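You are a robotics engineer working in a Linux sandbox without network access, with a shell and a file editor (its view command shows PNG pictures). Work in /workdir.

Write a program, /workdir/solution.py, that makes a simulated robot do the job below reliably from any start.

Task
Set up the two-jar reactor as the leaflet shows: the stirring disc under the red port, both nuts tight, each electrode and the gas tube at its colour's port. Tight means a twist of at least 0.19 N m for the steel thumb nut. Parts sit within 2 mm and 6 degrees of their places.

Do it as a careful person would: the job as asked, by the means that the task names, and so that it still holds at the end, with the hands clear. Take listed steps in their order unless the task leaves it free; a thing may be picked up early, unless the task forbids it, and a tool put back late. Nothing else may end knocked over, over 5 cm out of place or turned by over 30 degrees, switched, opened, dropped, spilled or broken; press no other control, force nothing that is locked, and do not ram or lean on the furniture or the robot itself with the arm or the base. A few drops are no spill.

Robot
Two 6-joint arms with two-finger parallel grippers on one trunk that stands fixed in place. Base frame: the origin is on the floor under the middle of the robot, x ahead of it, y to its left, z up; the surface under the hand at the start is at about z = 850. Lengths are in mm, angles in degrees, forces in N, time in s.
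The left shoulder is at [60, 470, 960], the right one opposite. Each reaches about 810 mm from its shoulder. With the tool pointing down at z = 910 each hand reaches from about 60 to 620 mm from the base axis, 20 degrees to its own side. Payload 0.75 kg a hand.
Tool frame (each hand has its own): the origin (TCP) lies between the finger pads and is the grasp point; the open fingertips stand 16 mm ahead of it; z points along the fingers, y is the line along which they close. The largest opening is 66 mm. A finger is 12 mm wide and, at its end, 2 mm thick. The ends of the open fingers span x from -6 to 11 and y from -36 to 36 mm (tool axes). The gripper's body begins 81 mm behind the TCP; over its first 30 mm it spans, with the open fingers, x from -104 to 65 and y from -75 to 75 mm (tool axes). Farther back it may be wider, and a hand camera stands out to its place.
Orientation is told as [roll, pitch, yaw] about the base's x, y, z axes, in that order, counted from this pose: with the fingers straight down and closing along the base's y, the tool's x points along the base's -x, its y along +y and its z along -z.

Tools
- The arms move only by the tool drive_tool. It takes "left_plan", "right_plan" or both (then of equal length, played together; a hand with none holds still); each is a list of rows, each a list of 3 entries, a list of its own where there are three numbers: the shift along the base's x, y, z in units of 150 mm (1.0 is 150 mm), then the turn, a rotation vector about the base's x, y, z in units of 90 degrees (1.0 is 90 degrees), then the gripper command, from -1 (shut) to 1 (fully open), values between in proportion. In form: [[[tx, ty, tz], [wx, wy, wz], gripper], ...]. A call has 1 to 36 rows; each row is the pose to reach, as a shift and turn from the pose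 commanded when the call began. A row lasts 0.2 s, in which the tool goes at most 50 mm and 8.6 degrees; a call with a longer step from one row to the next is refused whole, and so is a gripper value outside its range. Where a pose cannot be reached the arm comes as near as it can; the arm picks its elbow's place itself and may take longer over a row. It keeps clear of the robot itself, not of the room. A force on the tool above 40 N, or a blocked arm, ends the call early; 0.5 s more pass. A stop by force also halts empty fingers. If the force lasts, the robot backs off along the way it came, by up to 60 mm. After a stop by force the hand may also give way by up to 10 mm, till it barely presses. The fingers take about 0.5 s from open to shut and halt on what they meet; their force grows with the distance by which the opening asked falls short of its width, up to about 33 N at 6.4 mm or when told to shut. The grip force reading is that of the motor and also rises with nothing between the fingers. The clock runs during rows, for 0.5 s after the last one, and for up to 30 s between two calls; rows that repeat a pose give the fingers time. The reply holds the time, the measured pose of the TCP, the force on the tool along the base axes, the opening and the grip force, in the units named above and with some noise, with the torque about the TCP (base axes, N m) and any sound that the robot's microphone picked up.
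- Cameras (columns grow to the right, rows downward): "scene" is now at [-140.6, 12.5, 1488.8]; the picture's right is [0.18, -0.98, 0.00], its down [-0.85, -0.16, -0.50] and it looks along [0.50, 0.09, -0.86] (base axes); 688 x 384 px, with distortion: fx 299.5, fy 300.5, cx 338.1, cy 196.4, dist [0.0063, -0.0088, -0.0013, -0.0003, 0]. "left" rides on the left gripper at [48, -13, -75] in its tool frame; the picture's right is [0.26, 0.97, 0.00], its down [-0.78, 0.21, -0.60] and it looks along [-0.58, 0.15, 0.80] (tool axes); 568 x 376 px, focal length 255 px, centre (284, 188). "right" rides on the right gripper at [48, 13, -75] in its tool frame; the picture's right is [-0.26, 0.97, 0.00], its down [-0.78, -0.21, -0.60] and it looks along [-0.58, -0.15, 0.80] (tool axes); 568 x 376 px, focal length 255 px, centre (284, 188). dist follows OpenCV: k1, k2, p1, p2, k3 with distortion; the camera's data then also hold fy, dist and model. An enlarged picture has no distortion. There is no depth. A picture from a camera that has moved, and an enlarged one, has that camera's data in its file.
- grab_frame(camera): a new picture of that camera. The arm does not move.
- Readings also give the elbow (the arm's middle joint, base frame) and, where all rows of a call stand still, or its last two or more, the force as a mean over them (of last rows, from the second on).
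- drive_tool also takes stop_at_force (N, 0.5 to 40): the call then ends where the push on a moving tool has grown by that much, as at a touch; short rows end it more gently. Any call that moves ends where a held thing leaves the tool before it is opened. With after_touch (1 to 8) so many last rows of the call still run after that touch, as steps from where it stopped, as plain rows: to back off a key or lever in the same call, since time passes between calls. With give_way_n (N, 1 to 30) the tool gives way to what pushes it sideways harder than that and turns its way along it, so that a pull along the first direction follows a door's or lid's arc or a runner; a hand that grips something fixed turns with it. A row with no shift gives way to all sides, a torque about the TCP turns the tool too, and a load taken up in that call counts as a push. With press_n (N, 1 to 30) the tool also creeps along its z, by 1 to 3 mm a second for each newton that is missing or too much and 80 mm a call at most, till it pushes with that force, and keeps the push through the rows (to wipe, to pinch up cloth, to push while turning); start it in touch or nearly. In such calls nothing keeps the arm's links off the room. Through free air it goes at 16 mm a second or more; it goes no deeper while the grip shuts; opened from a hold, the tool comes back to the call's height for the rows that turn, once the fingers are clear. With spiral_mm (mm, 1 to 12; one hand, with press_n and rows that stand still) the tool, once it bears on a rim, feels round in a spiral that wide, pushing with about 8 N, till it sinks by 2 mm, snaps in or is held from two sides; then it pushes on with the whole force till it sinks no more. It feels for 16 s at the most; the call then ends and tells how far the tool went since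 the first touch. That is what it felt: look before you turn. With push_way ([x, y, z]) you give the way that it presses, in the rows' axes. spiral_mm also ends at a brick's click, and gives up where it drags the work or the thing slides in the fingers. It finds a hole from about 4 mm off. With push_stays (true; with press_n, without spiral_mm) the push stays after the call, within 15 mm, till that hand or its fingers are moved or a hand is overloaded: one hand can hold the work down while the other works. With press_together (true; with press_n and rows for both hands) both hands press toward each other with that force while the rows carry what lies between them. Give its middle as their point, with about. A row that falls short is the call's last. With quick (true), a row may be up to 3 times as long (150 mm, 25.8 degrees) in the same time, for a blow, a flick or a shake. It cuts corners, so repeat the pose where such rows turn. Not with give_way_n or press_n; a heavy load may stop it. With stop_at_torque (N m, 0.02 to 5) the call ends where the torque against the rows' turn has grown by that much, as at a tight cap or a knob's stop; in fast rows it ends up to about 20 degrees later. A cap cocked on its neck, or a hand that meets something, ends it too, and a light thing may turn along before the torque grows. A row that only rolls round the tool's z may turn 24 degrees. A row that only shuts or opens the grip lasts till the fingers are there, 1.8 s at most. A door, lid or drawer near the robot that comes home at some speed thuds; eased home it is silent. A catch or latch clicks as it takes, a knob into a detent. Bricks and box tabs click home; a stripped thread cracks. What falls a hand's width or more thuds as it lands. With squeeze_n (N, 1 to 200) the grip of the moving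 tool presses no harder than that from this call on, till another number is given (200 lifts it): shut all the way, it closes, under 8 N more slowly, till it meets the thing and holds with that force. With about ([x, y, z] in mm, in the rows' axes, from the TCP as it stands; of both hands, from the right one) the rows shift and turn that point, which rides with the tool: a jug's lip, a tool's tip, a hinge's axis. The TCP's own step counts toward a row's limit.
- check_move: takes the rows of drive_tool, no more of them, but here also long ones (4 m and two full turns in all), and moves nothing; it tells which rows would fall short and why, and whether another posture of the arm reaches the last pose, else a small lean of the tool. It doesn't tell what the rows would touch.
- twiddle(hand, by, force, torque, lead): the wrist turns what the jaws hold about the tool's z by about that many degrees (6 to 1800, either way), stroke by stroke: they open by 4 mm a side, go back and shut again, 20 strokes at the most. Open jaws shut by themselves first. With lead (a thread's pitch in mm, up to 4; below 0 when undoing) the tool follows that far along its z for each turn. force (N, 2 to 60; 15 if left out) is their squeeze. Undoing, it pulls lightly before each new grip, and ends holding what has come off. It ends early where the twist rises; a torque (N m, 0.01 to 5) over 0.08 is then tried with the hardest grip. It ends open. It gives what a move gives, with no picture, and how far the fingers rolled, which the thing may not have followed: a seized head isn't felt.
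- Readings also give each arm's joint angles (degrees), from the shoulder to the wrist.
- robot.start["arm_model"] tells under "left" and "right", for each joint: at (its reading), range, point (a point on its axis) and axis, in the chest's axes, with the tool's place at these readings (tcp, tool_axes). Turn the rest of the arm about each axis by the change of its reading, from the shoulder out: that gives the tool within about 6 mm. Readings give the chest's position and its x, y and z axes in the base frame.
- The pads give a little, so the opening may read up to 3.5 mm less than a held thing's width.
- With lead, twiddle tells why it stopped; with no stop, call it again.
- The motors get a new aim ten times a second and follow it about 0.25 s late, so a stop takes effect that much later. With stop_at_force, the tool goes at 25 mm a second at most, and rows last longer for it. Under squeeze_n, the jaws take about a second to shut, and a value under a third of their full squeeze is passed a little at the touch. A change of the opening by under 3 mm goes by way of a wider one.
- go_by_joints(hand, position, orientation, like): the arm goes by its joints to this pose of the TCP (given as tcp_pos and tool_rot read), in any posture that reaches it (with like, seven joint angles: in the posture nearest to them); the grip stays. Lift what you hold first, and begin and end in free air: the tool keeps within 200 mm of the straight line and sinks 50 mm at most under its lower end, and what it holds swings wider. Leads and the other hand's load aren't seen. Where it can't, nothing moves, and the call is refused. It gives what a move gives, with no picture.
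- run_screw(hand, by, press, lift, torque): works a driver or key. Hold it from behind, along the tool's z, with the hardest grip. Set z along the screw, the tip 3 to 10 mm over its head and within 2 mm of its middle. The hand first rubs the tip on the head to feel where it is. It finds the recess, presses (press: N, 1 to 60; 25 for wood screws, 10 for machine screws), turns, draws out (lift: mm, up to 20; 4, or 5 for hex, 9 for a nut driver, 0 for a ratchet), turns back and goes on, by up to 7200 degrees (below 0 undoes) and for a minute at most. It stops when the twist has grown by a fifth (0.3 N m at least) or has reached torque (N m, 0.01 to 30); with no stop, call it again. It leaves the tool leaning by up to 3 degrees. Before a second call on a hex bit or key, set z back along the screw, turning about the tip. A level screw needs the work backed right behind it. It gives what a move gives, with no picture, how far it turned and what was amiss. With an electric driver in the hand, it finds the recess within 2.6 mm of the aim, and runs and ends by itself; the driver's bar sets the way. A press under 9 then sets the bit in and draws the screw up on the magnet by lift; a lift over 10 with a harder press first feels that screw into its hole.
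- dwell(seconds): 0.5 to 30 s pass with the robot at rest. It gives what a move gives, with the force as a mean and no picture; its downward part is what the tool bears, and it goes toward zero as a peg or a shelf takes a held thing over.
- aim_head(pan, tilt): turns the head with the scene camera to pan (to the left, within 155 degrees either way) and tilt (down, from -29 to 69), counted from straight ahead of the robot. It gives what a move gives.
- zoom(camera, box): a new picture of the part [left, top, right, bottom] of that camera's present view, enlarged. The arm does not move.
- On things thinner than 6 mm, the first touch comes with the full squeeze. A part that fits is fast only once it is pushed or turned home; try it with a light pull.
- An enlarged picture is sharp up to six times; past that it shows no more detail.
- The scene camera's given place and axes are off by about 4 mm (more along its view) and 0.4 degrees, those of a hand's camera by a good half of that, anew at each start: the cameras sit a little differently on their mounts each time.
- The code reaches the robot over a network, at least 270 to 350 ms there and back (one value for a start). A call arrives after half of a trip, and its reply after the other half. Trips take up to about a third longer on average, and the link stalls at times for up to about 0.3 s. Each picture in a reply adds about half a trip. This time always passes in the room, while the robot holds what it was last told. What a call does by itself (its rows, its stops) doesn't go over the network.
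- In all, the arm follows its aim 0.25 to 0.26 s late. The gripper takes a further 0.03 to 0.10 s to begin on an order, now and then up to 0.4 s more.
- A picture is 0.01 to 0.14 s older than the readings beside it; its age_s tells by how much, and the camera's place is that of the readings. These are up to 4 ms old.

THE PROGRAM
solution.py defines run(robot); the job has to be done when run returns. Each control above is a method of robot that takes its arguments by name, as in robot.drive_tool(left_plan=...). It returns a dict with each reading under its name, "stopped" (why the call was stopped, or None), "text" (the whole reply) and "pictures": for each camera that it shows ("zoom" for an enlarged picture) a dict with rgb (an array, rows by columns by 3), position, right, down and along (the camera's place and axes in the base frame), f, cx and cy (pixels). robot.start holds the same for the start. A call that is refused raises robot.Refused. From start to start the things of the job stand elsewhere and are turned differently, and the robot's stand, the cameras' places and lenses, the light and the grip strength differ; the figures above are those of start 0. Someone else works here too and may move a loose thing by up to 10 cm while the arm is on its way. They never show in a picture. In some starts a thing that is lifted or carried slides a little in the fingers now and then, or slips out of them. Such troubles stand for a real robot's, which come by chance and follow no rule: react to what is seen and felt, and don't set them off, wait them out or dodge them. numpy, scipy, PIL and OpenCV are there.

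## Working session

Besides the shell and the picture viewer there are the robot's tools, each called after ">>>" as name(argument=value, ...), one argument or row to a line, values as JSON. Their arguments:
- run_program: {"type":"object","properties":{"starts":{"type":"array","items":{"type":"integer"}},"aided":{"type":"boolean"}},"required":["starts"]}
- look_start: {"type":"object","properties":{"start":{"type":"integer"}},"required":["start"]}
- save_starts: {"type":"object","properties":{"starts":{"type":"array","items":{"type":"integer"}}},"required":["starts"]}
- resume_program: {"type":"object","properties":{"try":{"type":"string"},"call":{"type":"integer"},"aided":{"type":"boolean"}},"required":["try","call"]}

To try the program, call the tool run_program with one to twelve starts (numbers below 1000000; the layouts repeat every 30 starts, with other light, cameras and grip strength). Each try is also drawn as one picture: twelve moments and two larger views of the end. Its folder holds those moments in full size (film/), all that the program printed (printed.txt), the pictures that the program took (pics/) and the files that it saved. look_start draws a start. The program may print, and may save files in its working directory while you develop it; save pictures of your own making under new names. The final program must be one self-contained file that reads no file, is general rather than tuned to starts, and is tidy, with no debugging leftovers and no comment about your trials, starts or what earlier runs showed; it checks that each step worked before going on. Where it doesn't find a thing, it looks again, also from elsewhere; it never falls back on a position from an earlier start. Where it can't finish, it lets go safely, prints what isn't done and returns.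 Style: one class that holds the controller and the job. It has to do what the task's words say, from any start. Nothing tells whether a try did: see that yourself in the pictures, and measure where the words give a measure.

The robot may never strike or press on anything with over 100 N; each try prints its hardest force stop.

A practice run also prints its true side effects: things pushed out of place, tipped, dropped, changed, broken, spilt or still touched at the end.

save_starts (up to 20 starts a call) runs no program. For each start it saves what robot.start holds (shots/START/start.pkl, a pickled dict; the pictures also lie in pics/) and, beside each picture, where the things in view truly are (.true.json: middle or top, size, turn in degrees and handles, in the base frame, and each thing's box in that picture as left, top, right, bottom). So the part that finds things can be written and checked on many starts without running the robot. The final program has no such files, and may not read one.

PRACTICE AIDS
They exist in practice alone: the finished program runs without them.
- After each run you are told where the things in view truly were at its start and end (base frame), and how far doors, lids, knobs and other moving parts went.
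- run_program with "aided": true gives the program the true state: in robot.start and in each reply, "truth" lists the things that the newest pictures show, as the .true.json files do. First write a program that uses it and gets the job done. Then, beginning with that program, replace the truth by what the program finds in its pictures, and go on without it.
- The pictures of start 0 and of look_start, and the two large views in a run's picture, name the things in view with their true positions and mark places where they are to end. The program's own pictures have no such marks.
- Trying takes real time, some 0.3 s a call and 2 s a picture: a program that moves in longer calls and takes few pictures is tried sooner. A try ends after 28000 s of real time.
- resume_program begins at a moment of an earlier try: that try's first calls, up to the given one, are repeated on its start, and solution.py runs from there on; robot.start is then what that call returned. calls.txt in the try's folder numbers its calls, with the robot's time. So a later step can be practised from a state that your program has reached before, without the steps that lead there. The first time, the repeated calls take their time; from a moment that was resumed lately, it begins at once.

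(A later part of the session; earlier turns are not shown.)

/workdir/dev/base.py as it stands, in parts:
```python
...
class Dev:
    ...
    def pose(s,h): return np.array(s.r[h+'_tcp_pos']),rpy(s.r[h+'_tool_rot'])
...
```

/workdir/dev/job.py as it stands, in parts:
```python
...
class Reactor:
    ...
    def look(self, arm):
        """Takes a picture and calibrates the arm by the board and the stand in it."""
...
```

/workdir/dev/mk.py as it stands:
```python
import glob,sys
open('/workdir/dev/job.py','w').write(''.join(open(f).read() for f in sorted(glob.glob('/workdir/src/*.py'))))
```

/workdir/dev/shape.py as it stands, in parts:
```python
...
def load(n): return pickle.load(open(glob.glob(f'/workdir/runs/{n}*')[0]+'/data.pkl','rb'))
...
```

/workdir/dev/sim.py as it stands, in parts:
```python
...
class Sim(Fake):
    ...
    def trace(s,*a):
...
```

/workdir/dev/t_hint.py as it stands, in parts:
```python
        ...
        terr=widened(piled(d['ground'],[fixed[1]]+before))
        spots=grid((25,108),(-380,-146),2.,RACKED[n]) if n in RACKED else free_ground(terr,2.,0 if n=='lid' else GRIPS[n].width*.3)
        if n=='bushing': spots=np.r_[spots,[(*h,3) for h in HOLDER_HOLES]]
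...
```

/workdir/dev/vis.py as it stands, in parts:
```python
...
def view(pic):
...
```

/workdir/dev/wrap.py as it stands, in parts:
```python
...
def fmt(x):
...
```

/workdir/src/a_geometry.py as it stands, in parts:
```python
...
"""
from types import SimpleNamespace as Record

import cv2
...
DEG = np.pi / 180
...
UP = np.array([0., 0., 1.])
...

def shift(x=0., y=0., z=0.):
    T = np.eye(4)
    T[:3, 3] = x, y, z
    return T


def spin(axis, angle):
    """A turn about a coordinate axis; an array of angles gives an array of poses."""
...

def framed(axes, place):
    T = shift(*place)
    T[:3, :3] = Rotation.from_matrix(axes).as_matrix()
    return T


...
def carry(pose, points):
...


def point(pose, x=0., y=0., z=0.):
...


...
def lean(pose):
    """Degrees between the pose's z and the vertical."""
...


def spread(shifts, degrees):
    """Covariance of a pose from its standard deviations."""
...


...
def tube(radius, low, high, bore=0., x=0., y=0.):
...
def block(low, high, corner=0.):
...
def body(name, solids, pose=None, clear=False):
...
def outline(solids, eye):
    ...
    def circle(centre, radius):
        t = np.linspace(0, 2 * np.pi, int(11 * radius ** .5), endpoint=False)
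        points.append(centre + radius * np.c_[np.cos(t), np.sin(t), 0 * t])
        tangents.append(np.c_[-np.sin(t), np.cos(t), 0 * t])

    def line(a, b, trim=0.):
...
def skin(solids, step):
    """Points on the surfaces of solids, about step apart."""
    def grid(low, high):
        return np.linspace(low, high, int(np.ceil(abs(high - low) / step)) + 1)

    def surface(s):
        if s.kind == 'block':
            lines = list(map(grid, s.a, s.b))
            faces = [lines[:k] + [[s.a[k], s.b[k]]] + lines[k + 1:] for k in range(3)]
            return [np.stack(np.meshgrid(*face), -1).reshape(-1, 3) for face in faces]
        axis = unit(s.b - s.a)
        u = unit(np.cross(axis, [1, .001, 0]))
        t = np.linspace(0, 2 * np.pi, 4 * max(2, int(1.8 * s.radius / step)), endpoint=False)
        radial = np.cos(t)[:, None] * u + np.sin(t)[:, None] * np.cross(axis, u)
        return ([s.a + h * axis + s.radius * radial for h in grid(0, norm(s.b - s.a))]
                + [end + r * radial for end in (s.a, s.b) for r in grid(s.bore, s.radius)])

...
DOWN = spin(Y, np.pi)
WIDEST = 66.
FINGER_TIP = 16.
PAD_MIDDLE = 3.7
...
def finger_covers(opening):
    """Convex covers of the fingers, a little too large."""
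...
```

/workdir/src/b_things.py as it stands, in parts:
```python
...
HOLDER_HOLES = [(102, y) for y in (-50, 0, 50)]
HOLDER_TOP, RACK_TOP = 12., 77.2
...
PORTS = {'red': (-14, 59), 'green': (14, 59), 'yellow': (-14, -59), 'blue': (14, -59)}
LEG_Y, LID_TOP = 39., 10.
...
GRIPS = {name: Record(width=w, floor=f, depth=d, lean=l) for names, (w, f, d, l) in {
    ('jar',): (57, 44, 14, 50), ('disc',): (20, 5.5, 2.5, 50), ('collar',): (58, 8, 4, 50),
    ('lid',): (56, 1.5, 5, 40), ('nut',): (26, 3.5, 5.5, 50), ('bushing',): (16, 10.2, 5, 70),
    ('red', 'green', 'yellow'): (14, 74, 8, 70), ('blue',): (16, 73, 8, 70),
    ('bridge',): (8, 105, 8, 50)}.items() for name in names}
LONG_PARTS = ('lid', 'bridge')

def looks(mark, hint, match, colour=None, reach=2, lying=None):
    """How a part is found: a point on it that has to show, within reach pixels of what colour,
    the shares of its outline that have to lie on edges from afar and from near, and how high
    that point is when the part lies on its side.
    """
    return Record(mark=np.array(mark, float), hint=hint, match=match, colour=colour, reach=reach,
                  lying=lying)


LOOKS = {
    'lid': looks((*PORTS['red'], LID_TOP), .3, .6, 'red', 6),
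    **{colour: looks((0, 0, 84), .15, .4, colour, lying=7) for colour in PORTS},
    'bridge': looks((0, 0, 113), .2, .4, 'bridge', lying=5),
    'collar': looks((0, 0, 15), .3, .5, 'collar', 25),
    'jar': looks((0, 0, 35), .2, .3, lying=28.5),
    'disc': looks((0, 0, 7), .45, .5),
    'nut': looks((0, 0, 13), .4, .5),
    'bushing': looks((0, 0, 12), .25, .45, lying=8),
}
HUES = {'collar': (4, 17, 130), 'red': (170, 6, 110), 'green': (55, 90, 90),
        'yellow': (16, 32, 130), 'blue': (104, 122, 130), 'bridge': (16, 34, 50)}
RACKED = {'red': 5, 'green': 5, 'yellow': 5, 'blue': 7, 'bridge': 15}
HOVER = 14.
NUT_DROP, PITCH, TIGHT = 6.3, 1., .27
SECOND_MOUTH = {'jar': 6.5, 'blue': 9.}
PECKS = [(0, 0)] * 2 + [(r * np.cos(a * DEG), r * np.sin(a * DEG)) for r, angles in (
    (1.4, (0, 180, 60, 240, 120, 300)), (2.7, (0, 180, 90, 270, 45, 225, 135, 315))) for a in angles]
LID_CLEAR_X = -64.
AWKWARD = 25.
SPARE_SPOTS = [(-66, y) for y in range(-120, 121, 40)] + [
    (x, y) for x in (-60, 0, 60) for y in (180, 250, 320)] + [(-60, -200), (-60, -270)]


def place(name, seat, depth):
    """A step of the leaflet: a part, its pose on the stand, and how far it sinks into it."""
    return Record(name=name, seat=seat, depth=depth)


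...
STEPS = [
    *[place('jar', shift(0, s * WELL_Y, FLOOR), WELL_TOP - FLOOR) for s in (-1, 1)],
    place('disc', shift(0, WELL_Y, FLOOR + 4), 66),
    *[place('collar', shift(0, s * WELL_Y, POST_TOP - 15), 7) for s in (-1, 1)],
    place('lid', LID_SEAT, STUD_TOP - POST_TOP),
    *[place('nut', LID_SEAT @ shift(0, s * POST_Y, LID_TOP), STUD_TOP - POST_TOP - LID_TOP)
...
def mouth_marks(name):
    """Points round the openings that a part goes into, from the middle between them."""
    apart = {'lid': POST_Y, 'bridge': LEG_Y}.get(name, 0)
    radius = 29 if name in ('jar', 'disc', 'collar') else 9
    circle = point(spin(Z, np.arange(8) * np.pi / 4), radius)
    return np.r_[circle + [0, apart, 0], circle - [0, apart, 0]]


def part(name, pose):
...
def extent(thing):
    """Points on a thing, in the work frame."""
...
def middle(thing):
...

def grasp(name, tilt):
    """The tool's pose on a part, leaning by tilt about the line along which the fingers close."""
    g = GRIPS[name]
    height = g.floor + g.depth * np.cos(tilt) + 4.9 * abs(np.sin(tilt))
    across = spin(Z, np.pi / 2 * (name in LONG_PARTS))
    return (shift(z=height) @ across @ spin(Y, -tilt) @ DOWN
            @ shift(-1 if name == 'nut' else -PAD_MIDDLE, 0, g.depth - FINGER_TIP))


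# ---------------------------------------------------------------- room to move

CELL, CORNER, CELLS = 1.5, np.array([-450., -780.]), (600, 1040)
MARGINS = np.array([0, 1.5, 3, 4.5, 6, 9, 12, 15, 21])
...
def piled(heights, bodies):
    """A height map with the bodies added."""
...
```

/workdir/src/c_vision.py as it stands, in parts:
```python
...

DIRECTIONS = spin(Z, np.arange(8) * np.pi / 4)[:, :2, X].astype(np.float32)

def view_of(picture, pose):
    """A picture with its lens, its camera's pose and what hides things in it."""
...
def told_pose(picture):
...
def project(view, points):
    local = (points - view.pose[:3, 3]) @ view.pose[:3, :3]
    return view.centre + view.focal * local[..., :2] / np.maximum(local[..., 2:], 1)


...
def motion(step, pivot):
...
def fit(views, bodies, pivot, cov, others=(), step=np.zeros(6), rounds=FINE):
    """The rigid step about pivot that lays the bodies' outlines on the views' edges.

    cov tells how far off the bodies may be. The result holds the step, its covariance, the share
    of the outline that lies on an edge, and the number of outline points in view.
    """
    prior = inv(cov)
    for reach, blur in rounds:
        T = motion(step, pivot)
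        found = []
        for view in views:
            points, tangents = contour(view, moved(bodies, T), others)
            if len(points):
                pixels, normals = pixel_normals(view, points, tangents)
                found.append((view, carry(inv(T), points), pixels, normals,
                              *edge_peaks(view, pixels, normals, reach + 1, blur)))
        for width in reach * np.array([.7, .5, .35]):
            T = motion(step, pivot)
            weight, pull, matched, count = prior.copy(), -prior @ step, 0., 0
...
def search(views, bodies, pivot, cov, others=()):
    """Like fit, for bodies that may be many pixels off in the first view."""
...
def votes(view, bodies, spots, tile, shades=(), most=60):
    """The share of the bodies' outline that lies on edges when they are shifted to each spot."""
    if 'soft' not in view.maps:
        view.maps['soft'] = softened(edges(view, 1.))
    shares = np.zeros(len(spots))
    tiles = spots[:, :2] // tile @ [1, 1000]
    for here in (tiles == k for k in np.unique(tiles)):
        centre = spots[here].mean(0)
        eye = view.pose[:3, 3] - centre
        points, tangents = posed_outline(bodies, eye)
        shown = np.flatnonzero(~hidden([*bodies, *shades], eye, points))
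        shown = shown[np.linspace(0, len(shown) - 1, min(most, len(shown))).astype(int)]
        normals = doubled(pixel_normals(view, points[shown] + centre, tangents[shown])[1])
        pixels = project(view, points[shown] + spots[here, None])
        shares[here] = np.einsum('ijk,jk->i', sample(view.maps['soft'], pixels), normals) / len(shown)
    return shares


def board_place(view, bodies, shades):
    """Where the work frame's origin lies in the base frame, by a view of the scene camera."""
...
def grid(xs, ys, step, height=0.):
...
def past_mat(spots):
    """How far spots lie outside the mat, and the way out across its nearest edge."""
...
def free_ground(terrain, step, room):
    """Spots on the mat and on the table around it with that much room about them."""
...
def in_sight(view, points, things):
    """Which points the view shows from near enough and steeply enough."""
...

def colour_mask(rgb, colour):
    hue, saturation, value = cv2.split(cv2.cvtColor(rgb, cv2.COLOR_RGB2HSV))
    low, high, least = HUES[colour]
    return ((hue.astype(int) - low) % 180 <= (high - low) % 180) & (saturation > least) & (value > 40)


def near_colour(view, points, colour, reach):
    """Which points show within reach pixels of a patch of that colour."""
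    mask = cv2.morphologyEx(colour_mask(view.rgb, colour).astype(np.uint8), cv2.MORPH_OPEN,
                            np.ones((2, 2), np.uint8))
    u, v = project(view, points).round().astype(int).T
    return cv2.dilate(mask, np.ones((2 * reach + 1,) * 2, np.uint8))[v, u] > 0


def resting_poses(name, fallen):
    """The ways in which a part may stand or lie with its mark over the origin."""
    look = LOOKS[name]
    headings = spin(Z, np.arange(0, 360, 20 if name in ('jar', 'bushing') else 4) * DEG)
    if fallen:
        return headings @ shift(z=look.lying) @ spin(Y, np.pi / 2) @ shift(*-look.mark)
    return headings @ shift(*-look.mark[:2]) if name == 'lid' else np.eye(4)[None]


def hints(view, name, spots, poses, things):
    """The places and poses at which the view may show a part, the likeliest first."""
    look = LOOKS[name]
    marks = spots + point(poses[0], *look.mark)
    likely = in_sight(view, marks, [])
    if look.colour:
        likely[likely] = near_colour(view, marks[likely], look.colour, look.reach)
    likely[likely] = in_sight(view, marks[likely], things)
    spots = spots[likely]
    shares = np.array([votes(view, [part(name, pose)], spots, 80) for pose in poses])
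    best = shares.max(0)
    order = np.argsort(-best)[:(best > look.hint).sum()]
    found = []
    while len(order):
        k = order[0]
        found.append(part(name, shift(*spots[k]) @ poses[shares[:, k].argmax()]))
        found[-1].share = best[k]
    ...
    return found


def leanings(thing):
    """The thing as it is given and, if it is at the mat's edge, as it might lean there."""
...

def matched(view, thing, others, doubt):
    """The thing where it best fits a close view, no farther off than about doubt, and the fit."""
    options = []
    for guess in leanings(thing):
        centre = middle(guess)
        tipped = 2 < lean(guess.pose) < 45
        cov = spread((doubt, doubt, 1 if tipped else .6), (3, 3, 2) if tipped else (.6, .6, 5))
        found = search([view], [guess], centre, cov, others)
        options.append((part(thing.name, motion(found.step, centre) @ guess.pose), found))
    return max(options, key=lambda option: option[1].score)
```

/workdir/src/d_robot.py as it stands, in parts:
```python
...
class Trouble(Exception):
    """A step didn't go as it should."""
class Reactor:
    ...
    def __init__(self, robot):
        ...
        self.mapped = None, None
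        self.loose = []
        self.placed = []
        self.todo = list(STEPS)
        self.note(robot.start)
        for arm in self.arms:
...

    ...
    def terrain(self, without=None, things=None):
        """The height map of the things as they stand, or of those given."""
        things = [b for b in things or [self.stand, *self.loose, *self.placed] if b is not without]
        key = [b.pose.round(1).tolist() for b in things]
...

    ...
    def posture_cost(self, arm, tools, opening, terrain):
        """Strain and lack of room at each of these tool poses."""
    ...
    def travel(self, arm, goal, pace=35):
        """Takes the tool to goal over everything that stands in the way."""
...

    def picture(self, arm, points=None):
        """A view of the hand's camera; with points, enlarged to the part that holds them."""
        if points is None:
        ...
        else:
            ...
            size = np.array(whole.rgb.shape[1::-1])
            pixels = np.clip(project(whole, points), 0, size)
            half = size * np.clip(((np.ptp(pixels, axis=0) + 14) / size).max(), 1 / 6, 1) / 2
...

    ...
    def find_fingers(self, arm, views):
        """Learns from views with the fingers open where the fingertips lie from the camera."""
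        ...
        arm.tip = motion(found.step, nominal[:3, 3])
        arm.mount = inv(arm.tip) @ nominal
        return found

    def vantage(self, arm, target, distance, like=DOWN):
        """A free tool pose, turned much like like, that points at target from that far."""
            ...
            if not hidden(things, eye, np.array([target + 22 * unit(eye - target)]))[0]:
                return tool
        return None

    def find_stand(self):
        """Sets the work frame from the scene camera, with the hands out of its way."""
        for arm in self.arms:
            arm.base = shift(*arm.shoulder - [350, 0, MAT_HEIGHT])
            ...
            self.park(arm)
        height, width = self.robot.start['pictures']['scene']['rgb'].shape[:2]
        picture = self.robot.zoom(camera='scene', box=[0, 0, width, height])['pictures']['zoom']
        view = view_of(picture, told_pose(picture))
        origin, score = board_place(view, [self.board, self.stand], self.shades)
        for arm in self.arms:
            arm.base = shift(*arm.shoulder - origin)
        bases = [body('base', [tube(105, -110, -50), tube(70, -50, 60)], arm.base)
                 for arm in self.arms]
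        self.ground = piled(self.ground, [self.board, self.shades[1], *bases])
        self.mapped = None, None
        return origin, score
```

```bash
cd /workdir; python3 - <<'E'
p='src/c_vision.py';s=open(p).read()
old=s[s.index("    likely[likely] = in_sight(view, marks[likely], things)"):s.index("    found = []\n    while len(order)")]
new='''    spots, marks = spots[likely], marks[likely]
    shares = np.array([votes(view, [part(name, pose)], spots, 80) for pose in poses])
    best = shares.max(0)
    order = np.argsort(-best)[:(best > look.hint).sum()]
    order = order[in_sight(view, marks[order], things)]
'''
s=s.replace(old,new)
old=s[s.index("def colour_mask"):s.index("def resting_poses")]
new='''def near_colour(view, points, colour, reach):
    """Which points show within reach pixels of a patch of that colour."""
    hsv = cv2.cvtColor(view.rgb, cv2.COLOR_RGB2HSV)
    mask = sum(cv2.inRange(hsv, low, high) for low, high in COLOURS[colour])
    mask = cv2.morphologyEx(mask, cv2.MORPH_OPEN, np.ones((2, 2), np.uint8))
    u, v = project(view, points).round().astype(int).T
    return cv2.dilate(mask, np.ones((2 * reach + 1,) * 2, np.uint8))[v, u] > 0


'''
s=s.replace(old,new)
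open(p,'w').write(s)
p='src/b_things.py';s=open(p).read()
old=s[s.index("LOOKS = {"):s.index("HOVER = 14.")]
new='''LOOKS = {
    'lid': looks((*PORTS['red'], LID_TOP), .4, .6, 'red', 6),
    **{colour: looks((0, 0, 84), 0, .4, colour, 4, lying=7) for colour in PORTS},
    'bridge': looks((0, 0, 113), 0, .4, 'straw', 4, lying=5),
    'collar': looks((0, 0, 15), .3, .5, 'orange', 25),
    'jar': looks((0, 0, 35), .25, .3, lying=28.5),
    'nut': looks((0, 0, 13), .45, .5),
    'disc': looks((0, 0, 7), .45, .5, 'white'),
    'bushing': looks((0, 0, 12), .25, .45, 'black', 1, lying=8),
}

# Ranges of hue, saturation and value.
COLOURS = {
    'red': [((170, 110, 40), (180, 255, 255)), ((0, 110, 40), (6, 255, 255))],
    'orange': [((4, 130, 60), (17, 255, 255))], 'yellow': [((16, 130, 60), (32, 255, 255))],
    'straw': [((16, 50, 60), (34, 190, 255))], 'green': [((55, 90, 30), (90, 255, 255))],
    'blue': [((104, 130, 40), (122, 255, 255))], 'white': [((0, 0, 90), (180, 70, 255))],
    'black': [((0, 0, 0), (180, 255, 75))],
}
RACK_SLOTS = [(95, y) for y in (-175, -235, -295, -355)]
SLOTS = {**{colour: [(*at, 7 if colour == 'blue' else 5) for at in RACK_SLOTS] for colour in PORTS},
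         'bridge': [(37, -265, 15)], 'bushing': [(*at, 3) for at in HOLDER_HOLES]}
'''
s=s.replace(old,new)
open(p,'w').write(s)
E
python3 dev/mk.py; cd dev; python3 - <<'E'
s=open('t_hint.py').read()
a=s.index("        spots=grid");b=s.index("        T=[[]")
s=s[:a]+"        spots=np.array(SLOTS.get(n,[]),float).reshape(-1,3)\n        if n not in (*PORTS,'bridge'): spots=np.r_[spots,free_ground(terr,2.,0 if n=='lid' else GRIPS[n].width*.3)]\n"+s[b:]
open('t_hint.py','w').write(s)
E
python3 -m cProfile -s cumtime t_hint.py 017_start3 017_start4 2>&1 | cut -c1-170 | head -48
```

```text
start3 lid [[87, 86]] false 0
start3 red [[18, 17]] false 0
start3 green [[25, 17]] false 0
start3 yellow [[37]] false 0
start3 blue [[20, 17, 16]] false 0
start3 bridge [[49, 29]] false 0
start3 collar [[96, 86, 75, 63], [96, 89]] false 2 (48, 9, -8, 430, 'col') (31, 9, 96, 210)
start3 jar [[41, 38, 25], [50, 40, 28, 25]] false 22 (36, 34, 212, -234) (35, 9, -24, 364) (33, 7, 104, 96)
start3 nut [[78, 78, 78, 73], [75, 74, 70]] false 7 (75, 22, 104, -108, 'nut') (59, 11, 36, 332, 'dis') (54, 17, 38, 326, 'dis')
start3 disc [[91, 91, 72, 59]] false 1 (48, 22, 114, -108, 'nut')
start3 bushing [[58, 53], [93, 31], [43, 29]] false 32 (41, 11, -16, 448, 'col') (40, 11, -2, 432, 'col') (37, 9, -104, 270)
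60.985396158
start4 lid [[91, 87]] false 1 (68, 22, -18, -301)
start4 red [[41, 30, 29, 20]] false 0
start4 green [[31, 19]] false 0
start4 yellow [[45, 30]] false 0
start4 blue [[35, 35, 30, 22]] false 0
start4 bridge [[47, 38]] false 0
start4 collar [[85], [72]] false 3 (96, 11, -42, 324, 'col') (94, 11, 18, 472, 'col') (86, 13, 20, 474, 'col')
start4 jar [[39, 25], [54, 39, 34]] false 21 (39, 7, -22, 186, 'jar') (38, 9, -64, 272) (34, 11, -8, 170, 'jar')
start4 nut [[79, 74, 74, 60], [75, 72]] false 9 (73, 7, 86, 120, 'nut') (72, 22, 114, -84) (60, 13, 48, 318, 'dis')
start4 disc [[94, 52]] false 8 (84, 11, 48, 312, 'dis') (83, 13, 48, 312, 'dis') (68, 7, 24, 320, 'dis')
start4 bushing [[69, 51, 27], [87, 67], [77]] false 33 (79, 13, 110, 276, 'bus') (50, 22, 124, -28) (50, 13, 50, 326, 'dis')
61.711002069
         17120889 function calls (17106155 primitive calls) in 124.611 seconds

   Ordered by: cumulative time

   ncalls  tottime  percall  cumtime  percall filename:lineno(function)
    381/1    0.009    0.000  124.613  124.613 {built-in method builtins.exec}
        1    0.046    0.046  124.613  124.613 t_hint.py:1(<module>)
      308    0.673    0.002  120.517    0.391 job.py:807(hints)
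     2800   15.261    0.005  111.593    0.040 job.py:731(votes)
    11739    0.915    0.000   48.343    0.004 job.py:592(posed_outline)
    11739    2.529    0.000   44.611    0.004 job.py:124(outline)
   123244    5.939    0.000   28.637    0.000 job.py:128(circle)
    36085   27.557    0.001   27.557    0.001 job.py:552(project)
   246547   12.683    0.000   17.339    0.000 _index_tricks_impl.py:344(__getitem__)
    12355    5.376    0.000   11.973    0.001 job.py:168(hidden)
   122316    4.833    0.000   10.131    0.000 job.py:133(line)
    11739    0.144    0.000    7.462    0.001 job.py:587(sample)
      616    0.628    0.001    7.292    0.012 job.py:779(in_sight)
    11739    6.630    0.001    6.630    0.001 {remap}
   135192    4.076    0.000    5.955    0.000 function_base.py:26(linspace)
   188410    2.265    0.000    4.753    0.000 _linalg.py:2623(norm)
    98984    4.586    0.000    4.586    0.000 {method 'reduce' of 'numpy.ufunc' objects}
       56    0.007    0.000    2.983    0.053 __init__.py:1(<module>)
    84107    1.597    0.000    2.848    0.000 _shape_base_impl.py:1211(tile)
```

```bash
cd /workdir/dev; cat > a7.py <<'E'
from wrap import *
import glob,re
for run in sorted(glob.glob('/workdir/runs/018*')+glob.glob('/workdir/runs/020*')):
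    f=max(glob.glob(run+'/ck*.pkl'),key=lambda f:int(re.findall(r'ck(\d+)',f)[0]));d=pickle.load(open(f,'rb'))
    print(run[14:],*[(a.name[0],'tip',fmt(a.tip[:3,3]),'last',fmt(a.errors[24:27]),'sum',fmt(a.errors[24:26]+a.tip[:2,3]),'sd',fmt(np.sqrt(np.diag(a.cov))[24:26])) for a in d['arms']])
E
python3 a7.py | tr -d "',"
```

```text
018_start0 (l tip [-1.1 -1.7 3.6] last [-0.0 1.8 -2.3] sum [-1.1 0.1] sd [0.3 0.3]) (r tip [0.0 0.7 -1.5] last [-0.1 -0.4 0.4] sum [-0.1 0.3] sd [0.3 0.3])
018_start1 (l tip [-3.1 -0.8 0.5] last [3.6 1.3 -0.7] sum [0.4 0.4] sd [0.3 0.2]) (r tip [-1.8 0.8 0.1] last [0.9 -1.2 -0.0] sum [-0.8 -0.4] sd [0.3 0.2])
018_start15 (l tip [1.6 1.7 0.2] last [-1.5 -1.6 -0.8] sum [0.2 0.2] sd [0.7 0.6]) (r tip [1.9 1.4 -0.9] last [-2.8 -1.4 0.8] sum [-0.9 -0.0] sd [0.2 0.2])
018_start17 (l tip [2.7 0.1 -2.3] last [-2.4 0.2 1.1] sum [0.3 0.3] sd [0.3 0.2]) (r tip [-0.3 -0.5 0.2] last [-0.7 0.1 -0.3] sum [-1.1 -0.4] sd [0.9 0.8])
018_start2 (l tip [-2.0 -0.0 -0.6] last [1.9 -0.1 -0.1] sum [-0.2 -0.1] sd [0.3 0.3]) (r tip [-1.5 1.6 -2.0] last [1.9 -0.7 0.8] sum [0.4 0.9] sd [0.7 0.4])
018_start5 (l tip [-1.1 -0.8 0.6] last [1.4 -0.1 -0.3] sum [0.3 -0.9] sd [0.5 0.4]) (r tip [-0.3 2.3 0.7] last [-0.3 -1.1 -0.3] sum [-0.6 1.1] sd [0.2 0.2])
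018_start8 (l tip [-2.5 0.4 3.9] last [3.0 -0.7 -0.7] sum [0.4 -0.3] sd [0.3 0.2]) (r tip [1.6 -1.3 -0.7] last [-2.2 2.2 0.3] sum [-0.7 0.9] sd [0.5 0.4])
020_start0 (l tip [-1.1 -1.7 3.5] last [-0.3 1.2 -1.8] sum [-1.4 -0.5] sd [0.4 0.4]) (r tip [0.0 0.7 -1.5] last [0.1 -0.5 0.9] sum [0.1 0.2] sd [0.3 0.2])
020_start1 (l tip [-3.1 -0.8 0.5] last [2.4 -0.1 0.4] sum [-0.7 -0.9] sd [0.4 0.4]) (r tip [-1.8 0.8 0.0] last [0.5 -0.7 -0.5] sum [-1.3 0.1] sd [0.4 0.5])
020_start15 (l tip [1.6 1.7 0.2] last [-1.0 -1.5 -2.1] sum [0.7 0.2] sd [0.7 0.6]) (r tip [1.9 1.4 -0.8] last [-3.1 -1.5 1.1] sum [-1.2 -0.0] sd [0.4 0.3])
020_start17 (l tip [2.7 0.1 -2.3] last [-2.4 0.1 0.8] sum [0.3 0.2] sd [0.2 0.2]) (r tip [-0.3 -0.5 0.2] last [-0.5 0.9 -0.1] sum [-0.8 0.4] sd [0.9 1.0])
020_start5 (l tip [-1.1 -0.8 0.6] last [1.1 -0.7 -1.2] sum [-0.0 -1.5] sd [0.4 0.4]) (r tip [-0.3 2.3 0.7] last [-0.1 -1.4 -0.4] sum [-0.4 0.8] sd [0.5 0.4])
```

```bash
cd /workdir; python3 - <<'E'
p='src/a_geometry.py';s=open(p).read()
s=s.replace('''        t = np.linspace(0, 2 * np.pi, int(11 * radius ** .5), endpoint=False)
        points.append(centre + radius * np.c_[np.cos(t), np.sin(t), 0 * t])
        tangents.append(np.c_[-np.sin(t), np.cos(t), 0 * t])
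''','''        turns = compass(int(11 * radius ** .5))
        points.append(centre + radius * turns[:, :3, X])
        tangents.append(turns[:, :3, Y])
''')
s=s.replace('''def framed(axes, place):''','''@cache
def compass(count):
    """That many turns about z, evenly spread."""
    return spin(Z, np.arange(count) * 2 * np.pi / count)


def framed(axes, place):''')
s=s.replace("from types import SimpleNamespace as Record\n","from contextlib import suppress\nfrom functools import cache\nfrom types import SimpleNamespace as Record\n")
s=s.replace('''def shift(x=0., y=0., z=0.):
    T = np.eye(4)
    T[:3, 3] = x, y, z
    return T
''','''def shift(x=0., y=0., z=0.):
    """A shift; an array of x gives an array of poses."""
    T = np.zeros(np.shape(x) + (4, 4)) + np.eye(4)
    T[..., X, 3], T[..., Y, 3], T[..., Z, 3] = x, y, z
    return T
''')
s=s.replace("    def grid(low, high):\n        return np.linspace","    def spaced(low, high):\n        return np.linspace").replace("list(map(grid, s.a, s.b))","list(map(spaced, s.a, s.b))").replace("for h in grid(0,","for h in spaced(0,").replace("for r in grid(s.bore","for r in spaced(s.bore")
open(p,'w').write(s)

p='src/b_things.py';s=open(p).read()
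old=s[s.index("\n\ndef looks("):s.index("# Ranges of hue")]
new='''

def looks(mark, hint, match, colour=None, reach=3, lying=None):
    """How a part is known: a point of it that has to show within reach of a colour, the shares of
    its outline that have to lie on edges from afar and from near, and how high that point is when
    the part lies on its side.
    """
    return Record(mark=np.array(mark, float), hint=hint, match=match, colour=colour, reach=reach,
                  lying=lying)


LOOKS = {
    'lid': looks((*PORTS['red'], LID_TOP), .4, .6, 'red', 8),
    **{colour: looks((0, 0, 84), .05, .35, colour, lying=7) for colour in PORTS},
    'bridge': looks((0, 0, 113), .05, .35, 'straw', lying=5),
    'collar': looks((0, 0, 15), .3, .5, 'orange', 25),
    'jar': looks((0, 0, 35), .25, .3, lying=28.5),
    'nut': looks((0, 0, 13), .45, .45),
    'disc': looks((0, 0, 7), .45, .45, 'white'),
    'bushing': looks((0, 0, 12), .25, .4, 'black', 1, lying=8),
}

'''
s=s.replace(old,new)
s=s.replace("NUT_DROP, PITCH, TIGHT = 6.3, 1., .27","NUT_DROP, PITCH, TIGHT = 6.3, 1., .33")
old=s[s.index("SPARE_SPOTS = "):s.index("\n\ndef place(")]
s=s.replace(old,'''ATTEMPTS = 5
SPARE_SPOTS = [(-64, y) for y in range(-120, 121, 40)] + [
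    (x, y) for x in (-60, 0, 60) for y in (180, 250, 320)]
''')
old=s[s.index("def grasp("):s.index("\n\n# ---------------------------------------------------------------- room")]
s=s.replace(old,'''def top_of(thing):
    """A point in the middle of a thing, a little under its top."""
    return np.r_[middle(thing)[:2], extent(thing)[:, Z].max() - 8]


def grasp(name, tilt):
    """The tool's pose on a part, leaning by tilt about the line along which the fingers close."""
    g = GRIPS[name]
    depth = min(g.depth, 4.5) if abs(tilt) > 58 * DEG else g.depth
    height = g.floor + depth * np.cos(tilt) + 4.9 * abs(np.sin(tilt))
    across = spin(Z, np.pi / 2 * (name in LONG_PARTS))
    return (shift(z=height) @ across @ spin(Y, -tilt) @ DOWN
            @ shift(-1 if name == 'nut' else -PAD_MIDDLE, 0, depth - FINGER_TIP))
''')
s=s.replace("('nut',): (26, 3.5, 5.5, 50)","('nut',): (26, 3.5, 5.5, 65)")
s=s.replace("circle = point(spin(Z, np.arange(8) * np.pi / 4), radius)","circle = point(compass(8), radius)")
open(p,'w').write(s)

p='src/c_vision.py';s=open(p).read()
s=s.replace("DIRECTIONS = spin(Z, np.arange(8) * np.pi / 4)[:, :2, X]","DIRECTIONS = compass(8)[:, :2, X]")
s=s.replace('''    """Which points show within reach pixels of a patch of that colour."""''','''    """Which points show within reach of a patch of that colour."""''')
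s=s.replace('''    u, v = project(view, points).round().astype(int).T
    return cv2.dilate(mask, np.ones((2 * reach + 1,) * 2, np.uint8))[v, u] > 0
''','''    apart = cv2.distanceTransform((mask == 0).astype(np.uint8), cv2.DIST_L2, 3)
    u, v = np.clip(project(view, points).round().astype(int), 0, np.array(mask.shape[::-1]) - 1).T
    return apart[v, u] < reach * view.focal / norm(points - view.pose[:3, 3], axis=1) + 1
''')
s=s.replace("    headings = spin(Z, np.arange(0, 360, 20 if name in ('jar', 'bushing') else 4) * DEG)","    headings = compass(18 if name in ('jar', 'bushing') else 90)")
s=s.replace("pixels = project(view, points[shown] + spots[here, None])","pixels = project(view, points[shown] + spots[here, None])")
s=s.replace('''    local = (points - view.pose[:3, 3]) @ view.pose[:3, :3]
    return view.centre + view.focal * local[..., :2] / np.maximum(local[..., 2:], 1)
''','''    local = view.pose[:3, :3].T @ points.reshape(-1, 3).T - point(view.pose) @ view.pose[:3, :3, None].swapaxes(0, 1)
    pixels = view.focal * local[:2] / np.maximum(local[2], 1) + view.centre[:, None]
    return pixels.T.reshape(points.shape[:-1] + (2,))
''')
s=s.replace('''    local = view.pose[:3, :3].T @ points.reshape(-1, 3).T - point(view.pose) @ view.pose[:3, :3, None].swapaxes(0, 1)
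''','''    axes = view.pose[:3, :3].T
    local = axes @ points.reshape(-1, 3).T - axes @ view.pose[:3, 3:]
''')
old=s[s.index("def matched("):]
s=s.replace(old,'''def matched(view, thing, others, doubt):
    """The thing where it best fits a close view, no farther off than about doubt, and the fit."""
    options = []
    for guess in leanings(thing):
        centre = middle(guess)
        tipped = 2 < lean(guess.pose) < 45
        cov = spread((doubt, doubt, 1 if tipped else .6), (3, 3, 2) if tipped else (.6, .6, 5))
        found = search([view], [guess], centre, cov, others)
        found.pose = motion(found.step, centre) @ guess.pose
        options.append(found)
    return max(options, key=lambda found: found.score)


def convincing(view, name, found):
    """Whether a fit shows that the part is there."""
    look = LOOKS[name]
    mark = carry(found.pose, look.mark[None])
    return (found.count > 25 and found.score > look.match
            and (not look.colour or near_colour(view, mark, look.colour, look.reach)[0]))
''').replace('''"""The thing where it best fits a close view, no farther off than about doubt, and the fit."""''','''"""The best fit of a resting thing to a close view, no farther off than about doubt."""''')
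open(p,'w').write(s)

p='src/d_robot.py';s=open(p).read()
s=s.replace('''        self.loose = []
        self.placed = []
        self.todo = list(STEPS)
''','''        self.unknown = [body('unknown', [block((-100, -400, 0), (130, 480, 135))], clear=True)]
        self.loose = []
        self.placed = []
        self.todo = list(STEPS)
        self.spots = self.wish = None
        self.unrest = 0
        self.dice = np.random.default_rng(0)
''')
s=s.replace("things = [b for b in things or [self.stand, *self.loose, *self.placed] if b is not without]",
"things = things or [self.stand, *self.unknown, *self.loose, *self.placed]\n        things = [b for b in things if b is not without]")
s=s.replace('''        def picture_dummy''','')
s=s.replace('''    def picture(self, arm, points=None):
        """A view of the hand's camera; with points, enlarged to the part that holds them."""''','''    def picture(self, arm, points=None, margin=0):
        """A view of the hand's camera; with points, enlarged to them and a margin round them."""''')
s=s.replace("pixels = np.clip(project(whole, points), 0, size)","pixels = project(whole, carry(shift(*point(compass(4), margin).T), points))\n            pixels = np.clip(pixels.reshape(-1, 2), 0, size)")
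s=s.replace('''        arm.mount = inv(arm.tip) @ nominal
        return found
''','''        arm.mount = inv(arm.tip) @ nominal
        self.trace('fingers', found)
        return found.score > .6
''')
s=s.replace('''                return tool
        return None

    def find_stand''','''                return tool
        if not options:
            raise Trouble('the %s hand has no place to look from' % arm.name)
        return options[0][1]

    def find_stand''')
old=s[s.index("        height, width = self.robot.start['pictures']['scene']"):]
s=s.replace(old,'''        height, width = self.robot.start['pictures']['scene']['rgb'].shape[:2]
        pan, tilt = self.robot.start['head pan, tilt']
        for turn in (15, -15, 30, -30, None):
            picture = self.robot.zoom(camera='scene', box=[0, 0, width, height])['pictures']['zoom']
            view = view_of(picture, told_pose(picture))
            origin, score = board_place(view, [self.board, self.stand], self.shades)
            self.trace('board', origin, score)
            if score > .25:
                break
            if turn is None:
                raise Trouble('the set-up board is not in view')
            self.robot.aim_head(pan=pan + turn, tilt=tilt)
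        for arm in self.arms:
            arm.base = shift(*arm.shoulder - origin)
        bases = [body('base', [tube(105, -110, -50), tube(70, -50, 60)], arm.base)
                 for arm in self.arms]
        self.ground = piled(self.ground, [self.board, self.shades[1], *bases])
        self.spots = np.r_[free_ground(self.terrain(things=[self.stand]), 16, 6),
                           grid((30, 110), (-370, -150), 16, RACK_TOP)] + 12 * UP
        self.wish = np.exp(-np.maximum(past_mat(self.spots)[0], 0) / 70)

    def calibrate(self, arm):
        """Shows the stand to the hand's camera from several sides."""
        views = []
        for x, y in ((0, 50), (-55, 130), (40, 250), (60, 60), (-40, 0), (0, 120), (0, -40)):
            self.travel(arm, self.vantage(arm, np.array([x, y * arm.side, 0.]), 200))
            views.append(self.scan(arm))
            if len(views) > 2 and arm.calibrated and self.find_fingers(arm, views):
                return
        raise Trouble('the %s hand does not see the stand' % arm.name)

    # ------------------------------------------------------------ finding the parts

    def missing(self, name):
        """Whether fewer of these parts are known than are still needed."""
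        return sum(s.name == name for s in self.todo) > sum(b.name == name for b in self.loose)

    def recognise(self, arm, thing, doubt):
        """Takes an enlarged picture of a thing and, if it is there, corrects its pose."""
        view = self.picture(arm, extent(thing), 2 * doubt)
        found = matched(view, thing, self.things(thing), doubt)
        found.good = convincing(view, thing.name, found)
        if found.good:
            thing.pose = found.pose
        self.trace('see_' + thing.name, view, [part(thing.name, found.pose)], found, found.good, found.pose, getattr(thing, 'share', ''))
        return found

    def guesses(self, view, name, lying):
        """Where the view may show such a part, apart from the things that are known."""
        spots = np.empty((0, 3)) if lying else np.reshape(SLOTS.get(name, []), (-1, 3))
        if lying or name not in (*PORTS, 'bridge'):
            terrain = self.terrain(things=[self.stand, *self.loose, *self.placed])
            room = 0 if name == 'lid' else .3 * GRIPS[name].width
            spots = np.r_[spots, free_ground(terrain, 2 if room < 10 else 3, room)]
        for b in self.loose:
            if b.name not in LONG_PARTS:
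                least = (GRIPS[b.name].width + GRIPS[name].width * (name != 'lid')) / 2 - 4
                spots = spots[norm(spots[:, :2] - middle(b)[:2], axis=1) > least]
        return hints(view, name, spots, resting_poses(name, lying), self.things())

    def scan(self, arm, fallen=False):
        """Takes a picture, and a closer one of each place where it may show a missing part."""
        view = self.look(arm)
        if arm.calibrated:
            for name, look in LOOKS.items():
                for lying in (False, True) if fallen and look.lying else (False,):
                    for guess in self.guesses(view, name, lying)[:4] if self.missing(name) else ():
                        if self.missing(name) and self.recognise(arm, guess, 3).good:
                            self.loose.append(guess)
            self.wish[in_sight(view, self.spots, self.things())] *= .25
        return view

    def outlooks(self):
        """Poses of the hands over the table, the spots that each one shows, and its ease."""
        turns = spin(Z, np.arange(-90, 91, 45)[:, None] * DEG) @ spin(Y, np.array([15, -5, -30]) * DEG)
        places = shift(*grid((-140, 221), (-480, 541), 60, 195).T)
        tools = (places[:, None, None] @ turns @ DOWN).reshape(-1, 4, 4)
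        terrain, things = self.terrain(), self.things()
        options = []
        for arm in self.arms:
            view = view_of(self.robot.start['pictures'][arm.name], None)
            costs = self.posture_cost(arm, shift(z=-10) @ tools, WIDEST, terrain)
            for tool, cost in zip(tools[costs < 8], costs[costs < 8]):
                view.pose = tool @ arm.mount
                view.covers = [body('fingers', finger_covers(WIDEST), tool)]
                options.append((arm, tool, in_sight(view, self.spots, things), 1 - cost / 30))
        return map(np.array, zip(*options))

    def look_for(self, names, fallen=True):
        """Looks from one place after another, where most is yet unseen, till the parts are found."""
        if not any(map(self.missing, names)):
            return
        arms, tools, shown, ease = self.outlooks()
        rarity = (shown.sum(0) + 5.) ** -.5
        for count in range(24):
            busy = np.array([.6 if arm.parked else 1 for arm in arms])
            k = (shown @ (self.wish * rarity) * ease * busy).argmax()
            ease[k] = 0
            arms[k].opening = WIDEST
            self.travel(arms[k], tools[k])
            self.scan(arms[k], fallen or count > 7)
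            if not any(map(self.missing, names)):
                return

    def forget(self, thing):
        """Notes that a thing isn't where it was, so that it is looked for round there first."""
        self.loose = [b for b in self.loose if b is not thing]
        apart = norm(self.spots[:, :2] - middle(thing)[:2], axis=1)
        self.wish = np.exp(-apart / 60) + .02 * np.exp(-np.maximum(past_mat(self.spots)[0], 0) / 70)
''')
open(p,'w').write(s)
E
python3 -c "
import pickle;d=pickle.load(open('/workdir/shots/0/start.pkl','rb'));print([k for k in d if 'head' in k],d['head pan, tilt'])"; cat dev/fake.py dev/sim.py dev/t_plan.py
```

```text
['head pan, tilt'] [10.6, 59.8]
from wrap import *
from lay import layout,stand
class FakeRobot:
    Refused=Exception
    def __init__(s,i): s.start=pickle.load(open(f'/workdir/shots/{i}/start.pkl','rb'))
class Fake(Reactor):
    def __init__(s,i):
        super().__init__(FakeRobot(i));L=layout(i);s.org=np.r_[stand(L),856];s.worst=[];s.rows=0
        s.robot.truth={k:t for k,t in enumerate(L)};s.loose=Dev.true_parts(s,s.org)
        for n,y in(('green',-175),('yellow',-235),('blue',-295),('red',-355),('bridge',0)):
            if not any(b.name==n for b in s.loose): s.loose.append(part(n,shift(37,-265,15) if n=='bridge' else shift(95,y,7 if n=='blue' else 5)))
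        for arm in s.arms: arm.base=shift(*arm.shoulder-s.org);arm.read=shift(270,30*arm.side,210)@DOWN;arm.parked=True
        bases=[body('base',[tube(105,-110,-50),tube(70,-50,60)],arm.base) for arm in s.arms]
        s.ground=piled(s.ground,[s.board,s.stand,s.shades[1],*bases])
    def send(s,arm,path,rest=0,**o):
        if len(path)>1:
            pts=hand_points(arm.opening)[0];s.worst.append(clearance(s.terrain(),carry(arm.base@np.array(path),pts)).min())
        s.rows+=len(path);arm.read=path[-1];arm.width=arm.opening
"""A crude kinematic stand-in for the robot: exercises the code paths without pictures."""
from fake import *
class Rob:
    Refused=Exception
    def __init__(s,i,owner): s.start=pickle.load(open(f'/workdir/shots/{i}/start.pkl','rb'));s.o=owner;s.n=0
    def reply(s):
        r=dict(s.start);r['stopped']=None;s.n+=1
        for a in s.o.arms:
            r[a.name+'_tcp_pos']=a.true[:3,3]+a.shoulder;r[a.name+'_tool_rot']=Rotation.from_matrix(a.true[:3,:3]@DOWN[:3,:3].T).as_euler('xyz',degrees=True);r[a.name+'_grip_width']=a.w
        return r
    def drive_tool(s,**k):
        for a in s.o.arms:
            if a.name+'_plan' in k:
                R=k[a.name+'_plan'];assert 1<=len(R)<=36;prev=a.true
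                for t,w,g in R:
                    T=nudged(a.true,np.r_[np.array(t)*150,np.array(w)*90*DEG]);d=gap(T,prev);prev=T
                    assert norm(d[:3])<=50 and (norm(d[3:])<=8.6*DEG or (norm(d[3:])<24*DEG and norm(d[:3])<1e-6)),d
                if a.held: 
                    low=(a.base@T@a.held.pose)[2,3]
                    if s.o.floor is not None and low<s.o.floor: T=shift(z=s.o.floor-low)@T
                a.true=T;a.w=max((g+1)*33,s.o.wmin)
        return s.reply()
    def go_by_joints(s,hand,position,orientation,like): return s.reply()
class Sim(Fake):
    def __init__(s,i):
        super().__init__(i);s.robot=Rob(i,s);s.floor=None;s.wmin=0
        for a in s.arms: a.true=a.read;a.w=66
    send=Reactor.send
    def picture(s,arm,points=None): return s.aimed(arm,view_of(s.robot.start['pictures'][arm.name],None))
    def examine(s,arm,thing,like): s.wmin=GRIPS[thing.name].width-1;s.floor=None;return True
    def measure_held(s,*a): return True
    def look(s,arm): return s.picture(arm)
    def insert(s,arm,seat,m): s.floor=seat[2,3];super().insert(arm,seat,m);s.floor=None
    def find(s,n): return [b for b in s.loose if b.name==n]
    def truth_now(s,*a): pass
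    def trace(s,*a):
        if a[0] in s.show: print(s.robot.n,*[fmt(x) for x in a if not hasattr(x,'rgb')])
    show=()
from fake import *
import sys
class P(Fake):
    def find(s,n): return [b for b in s.loose if b.name==n]
    def take(s,w): s.out.append('%s:%s%d/%.0f'%(w.thing.name[:3],w.arm.name[0],w.tilt,w.cost));s.loose=[b for b in s.loose if b is not w.thing]
    def set_aside(s,w): s.take(w);s.out[-1]='*'+s.out[-1]+'(%d,%d>%d,%d)'%(*w.thing.pose[:2,3],*w.seat[:2,3]);s.loose.append(part(w.thing.name,w.seat))
    line_up=drop_in=screw_on=insert=release=look=lambda *a:None
for i in map(int,sys.argv[1:]):
    s=P(i);s.out=[];t=time.process_time()
    for b in s.loose:
        if b.name=='lid': b.pose=shift(-62,b.pose[1,3])
    s.make_room()
    while s.todo:
        st=s.todo[0]
        try:
            if s.find(st.name): s.carry_out(st)
            else: s.out.append(st.name[:3]+'?');s.placed.append(part(st.name,st.seat))
        except Trouble:
            b=s.find(st.name)[0];s.out.append(st.name[:3]+':NONE(%d,%d)'%tuple(b.pose[:2,3]));s.loose=[x for x in s.loose if x is not b];s.placed.append(part(st.name,st.seat))
        s.todo.pop(0)
    print(i,' '.join(o for o in s.out if not(o[:3] in('jar','col','dis') and 'NONE' not in o)),'%.0fs'%(time.process_time()-t))
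```

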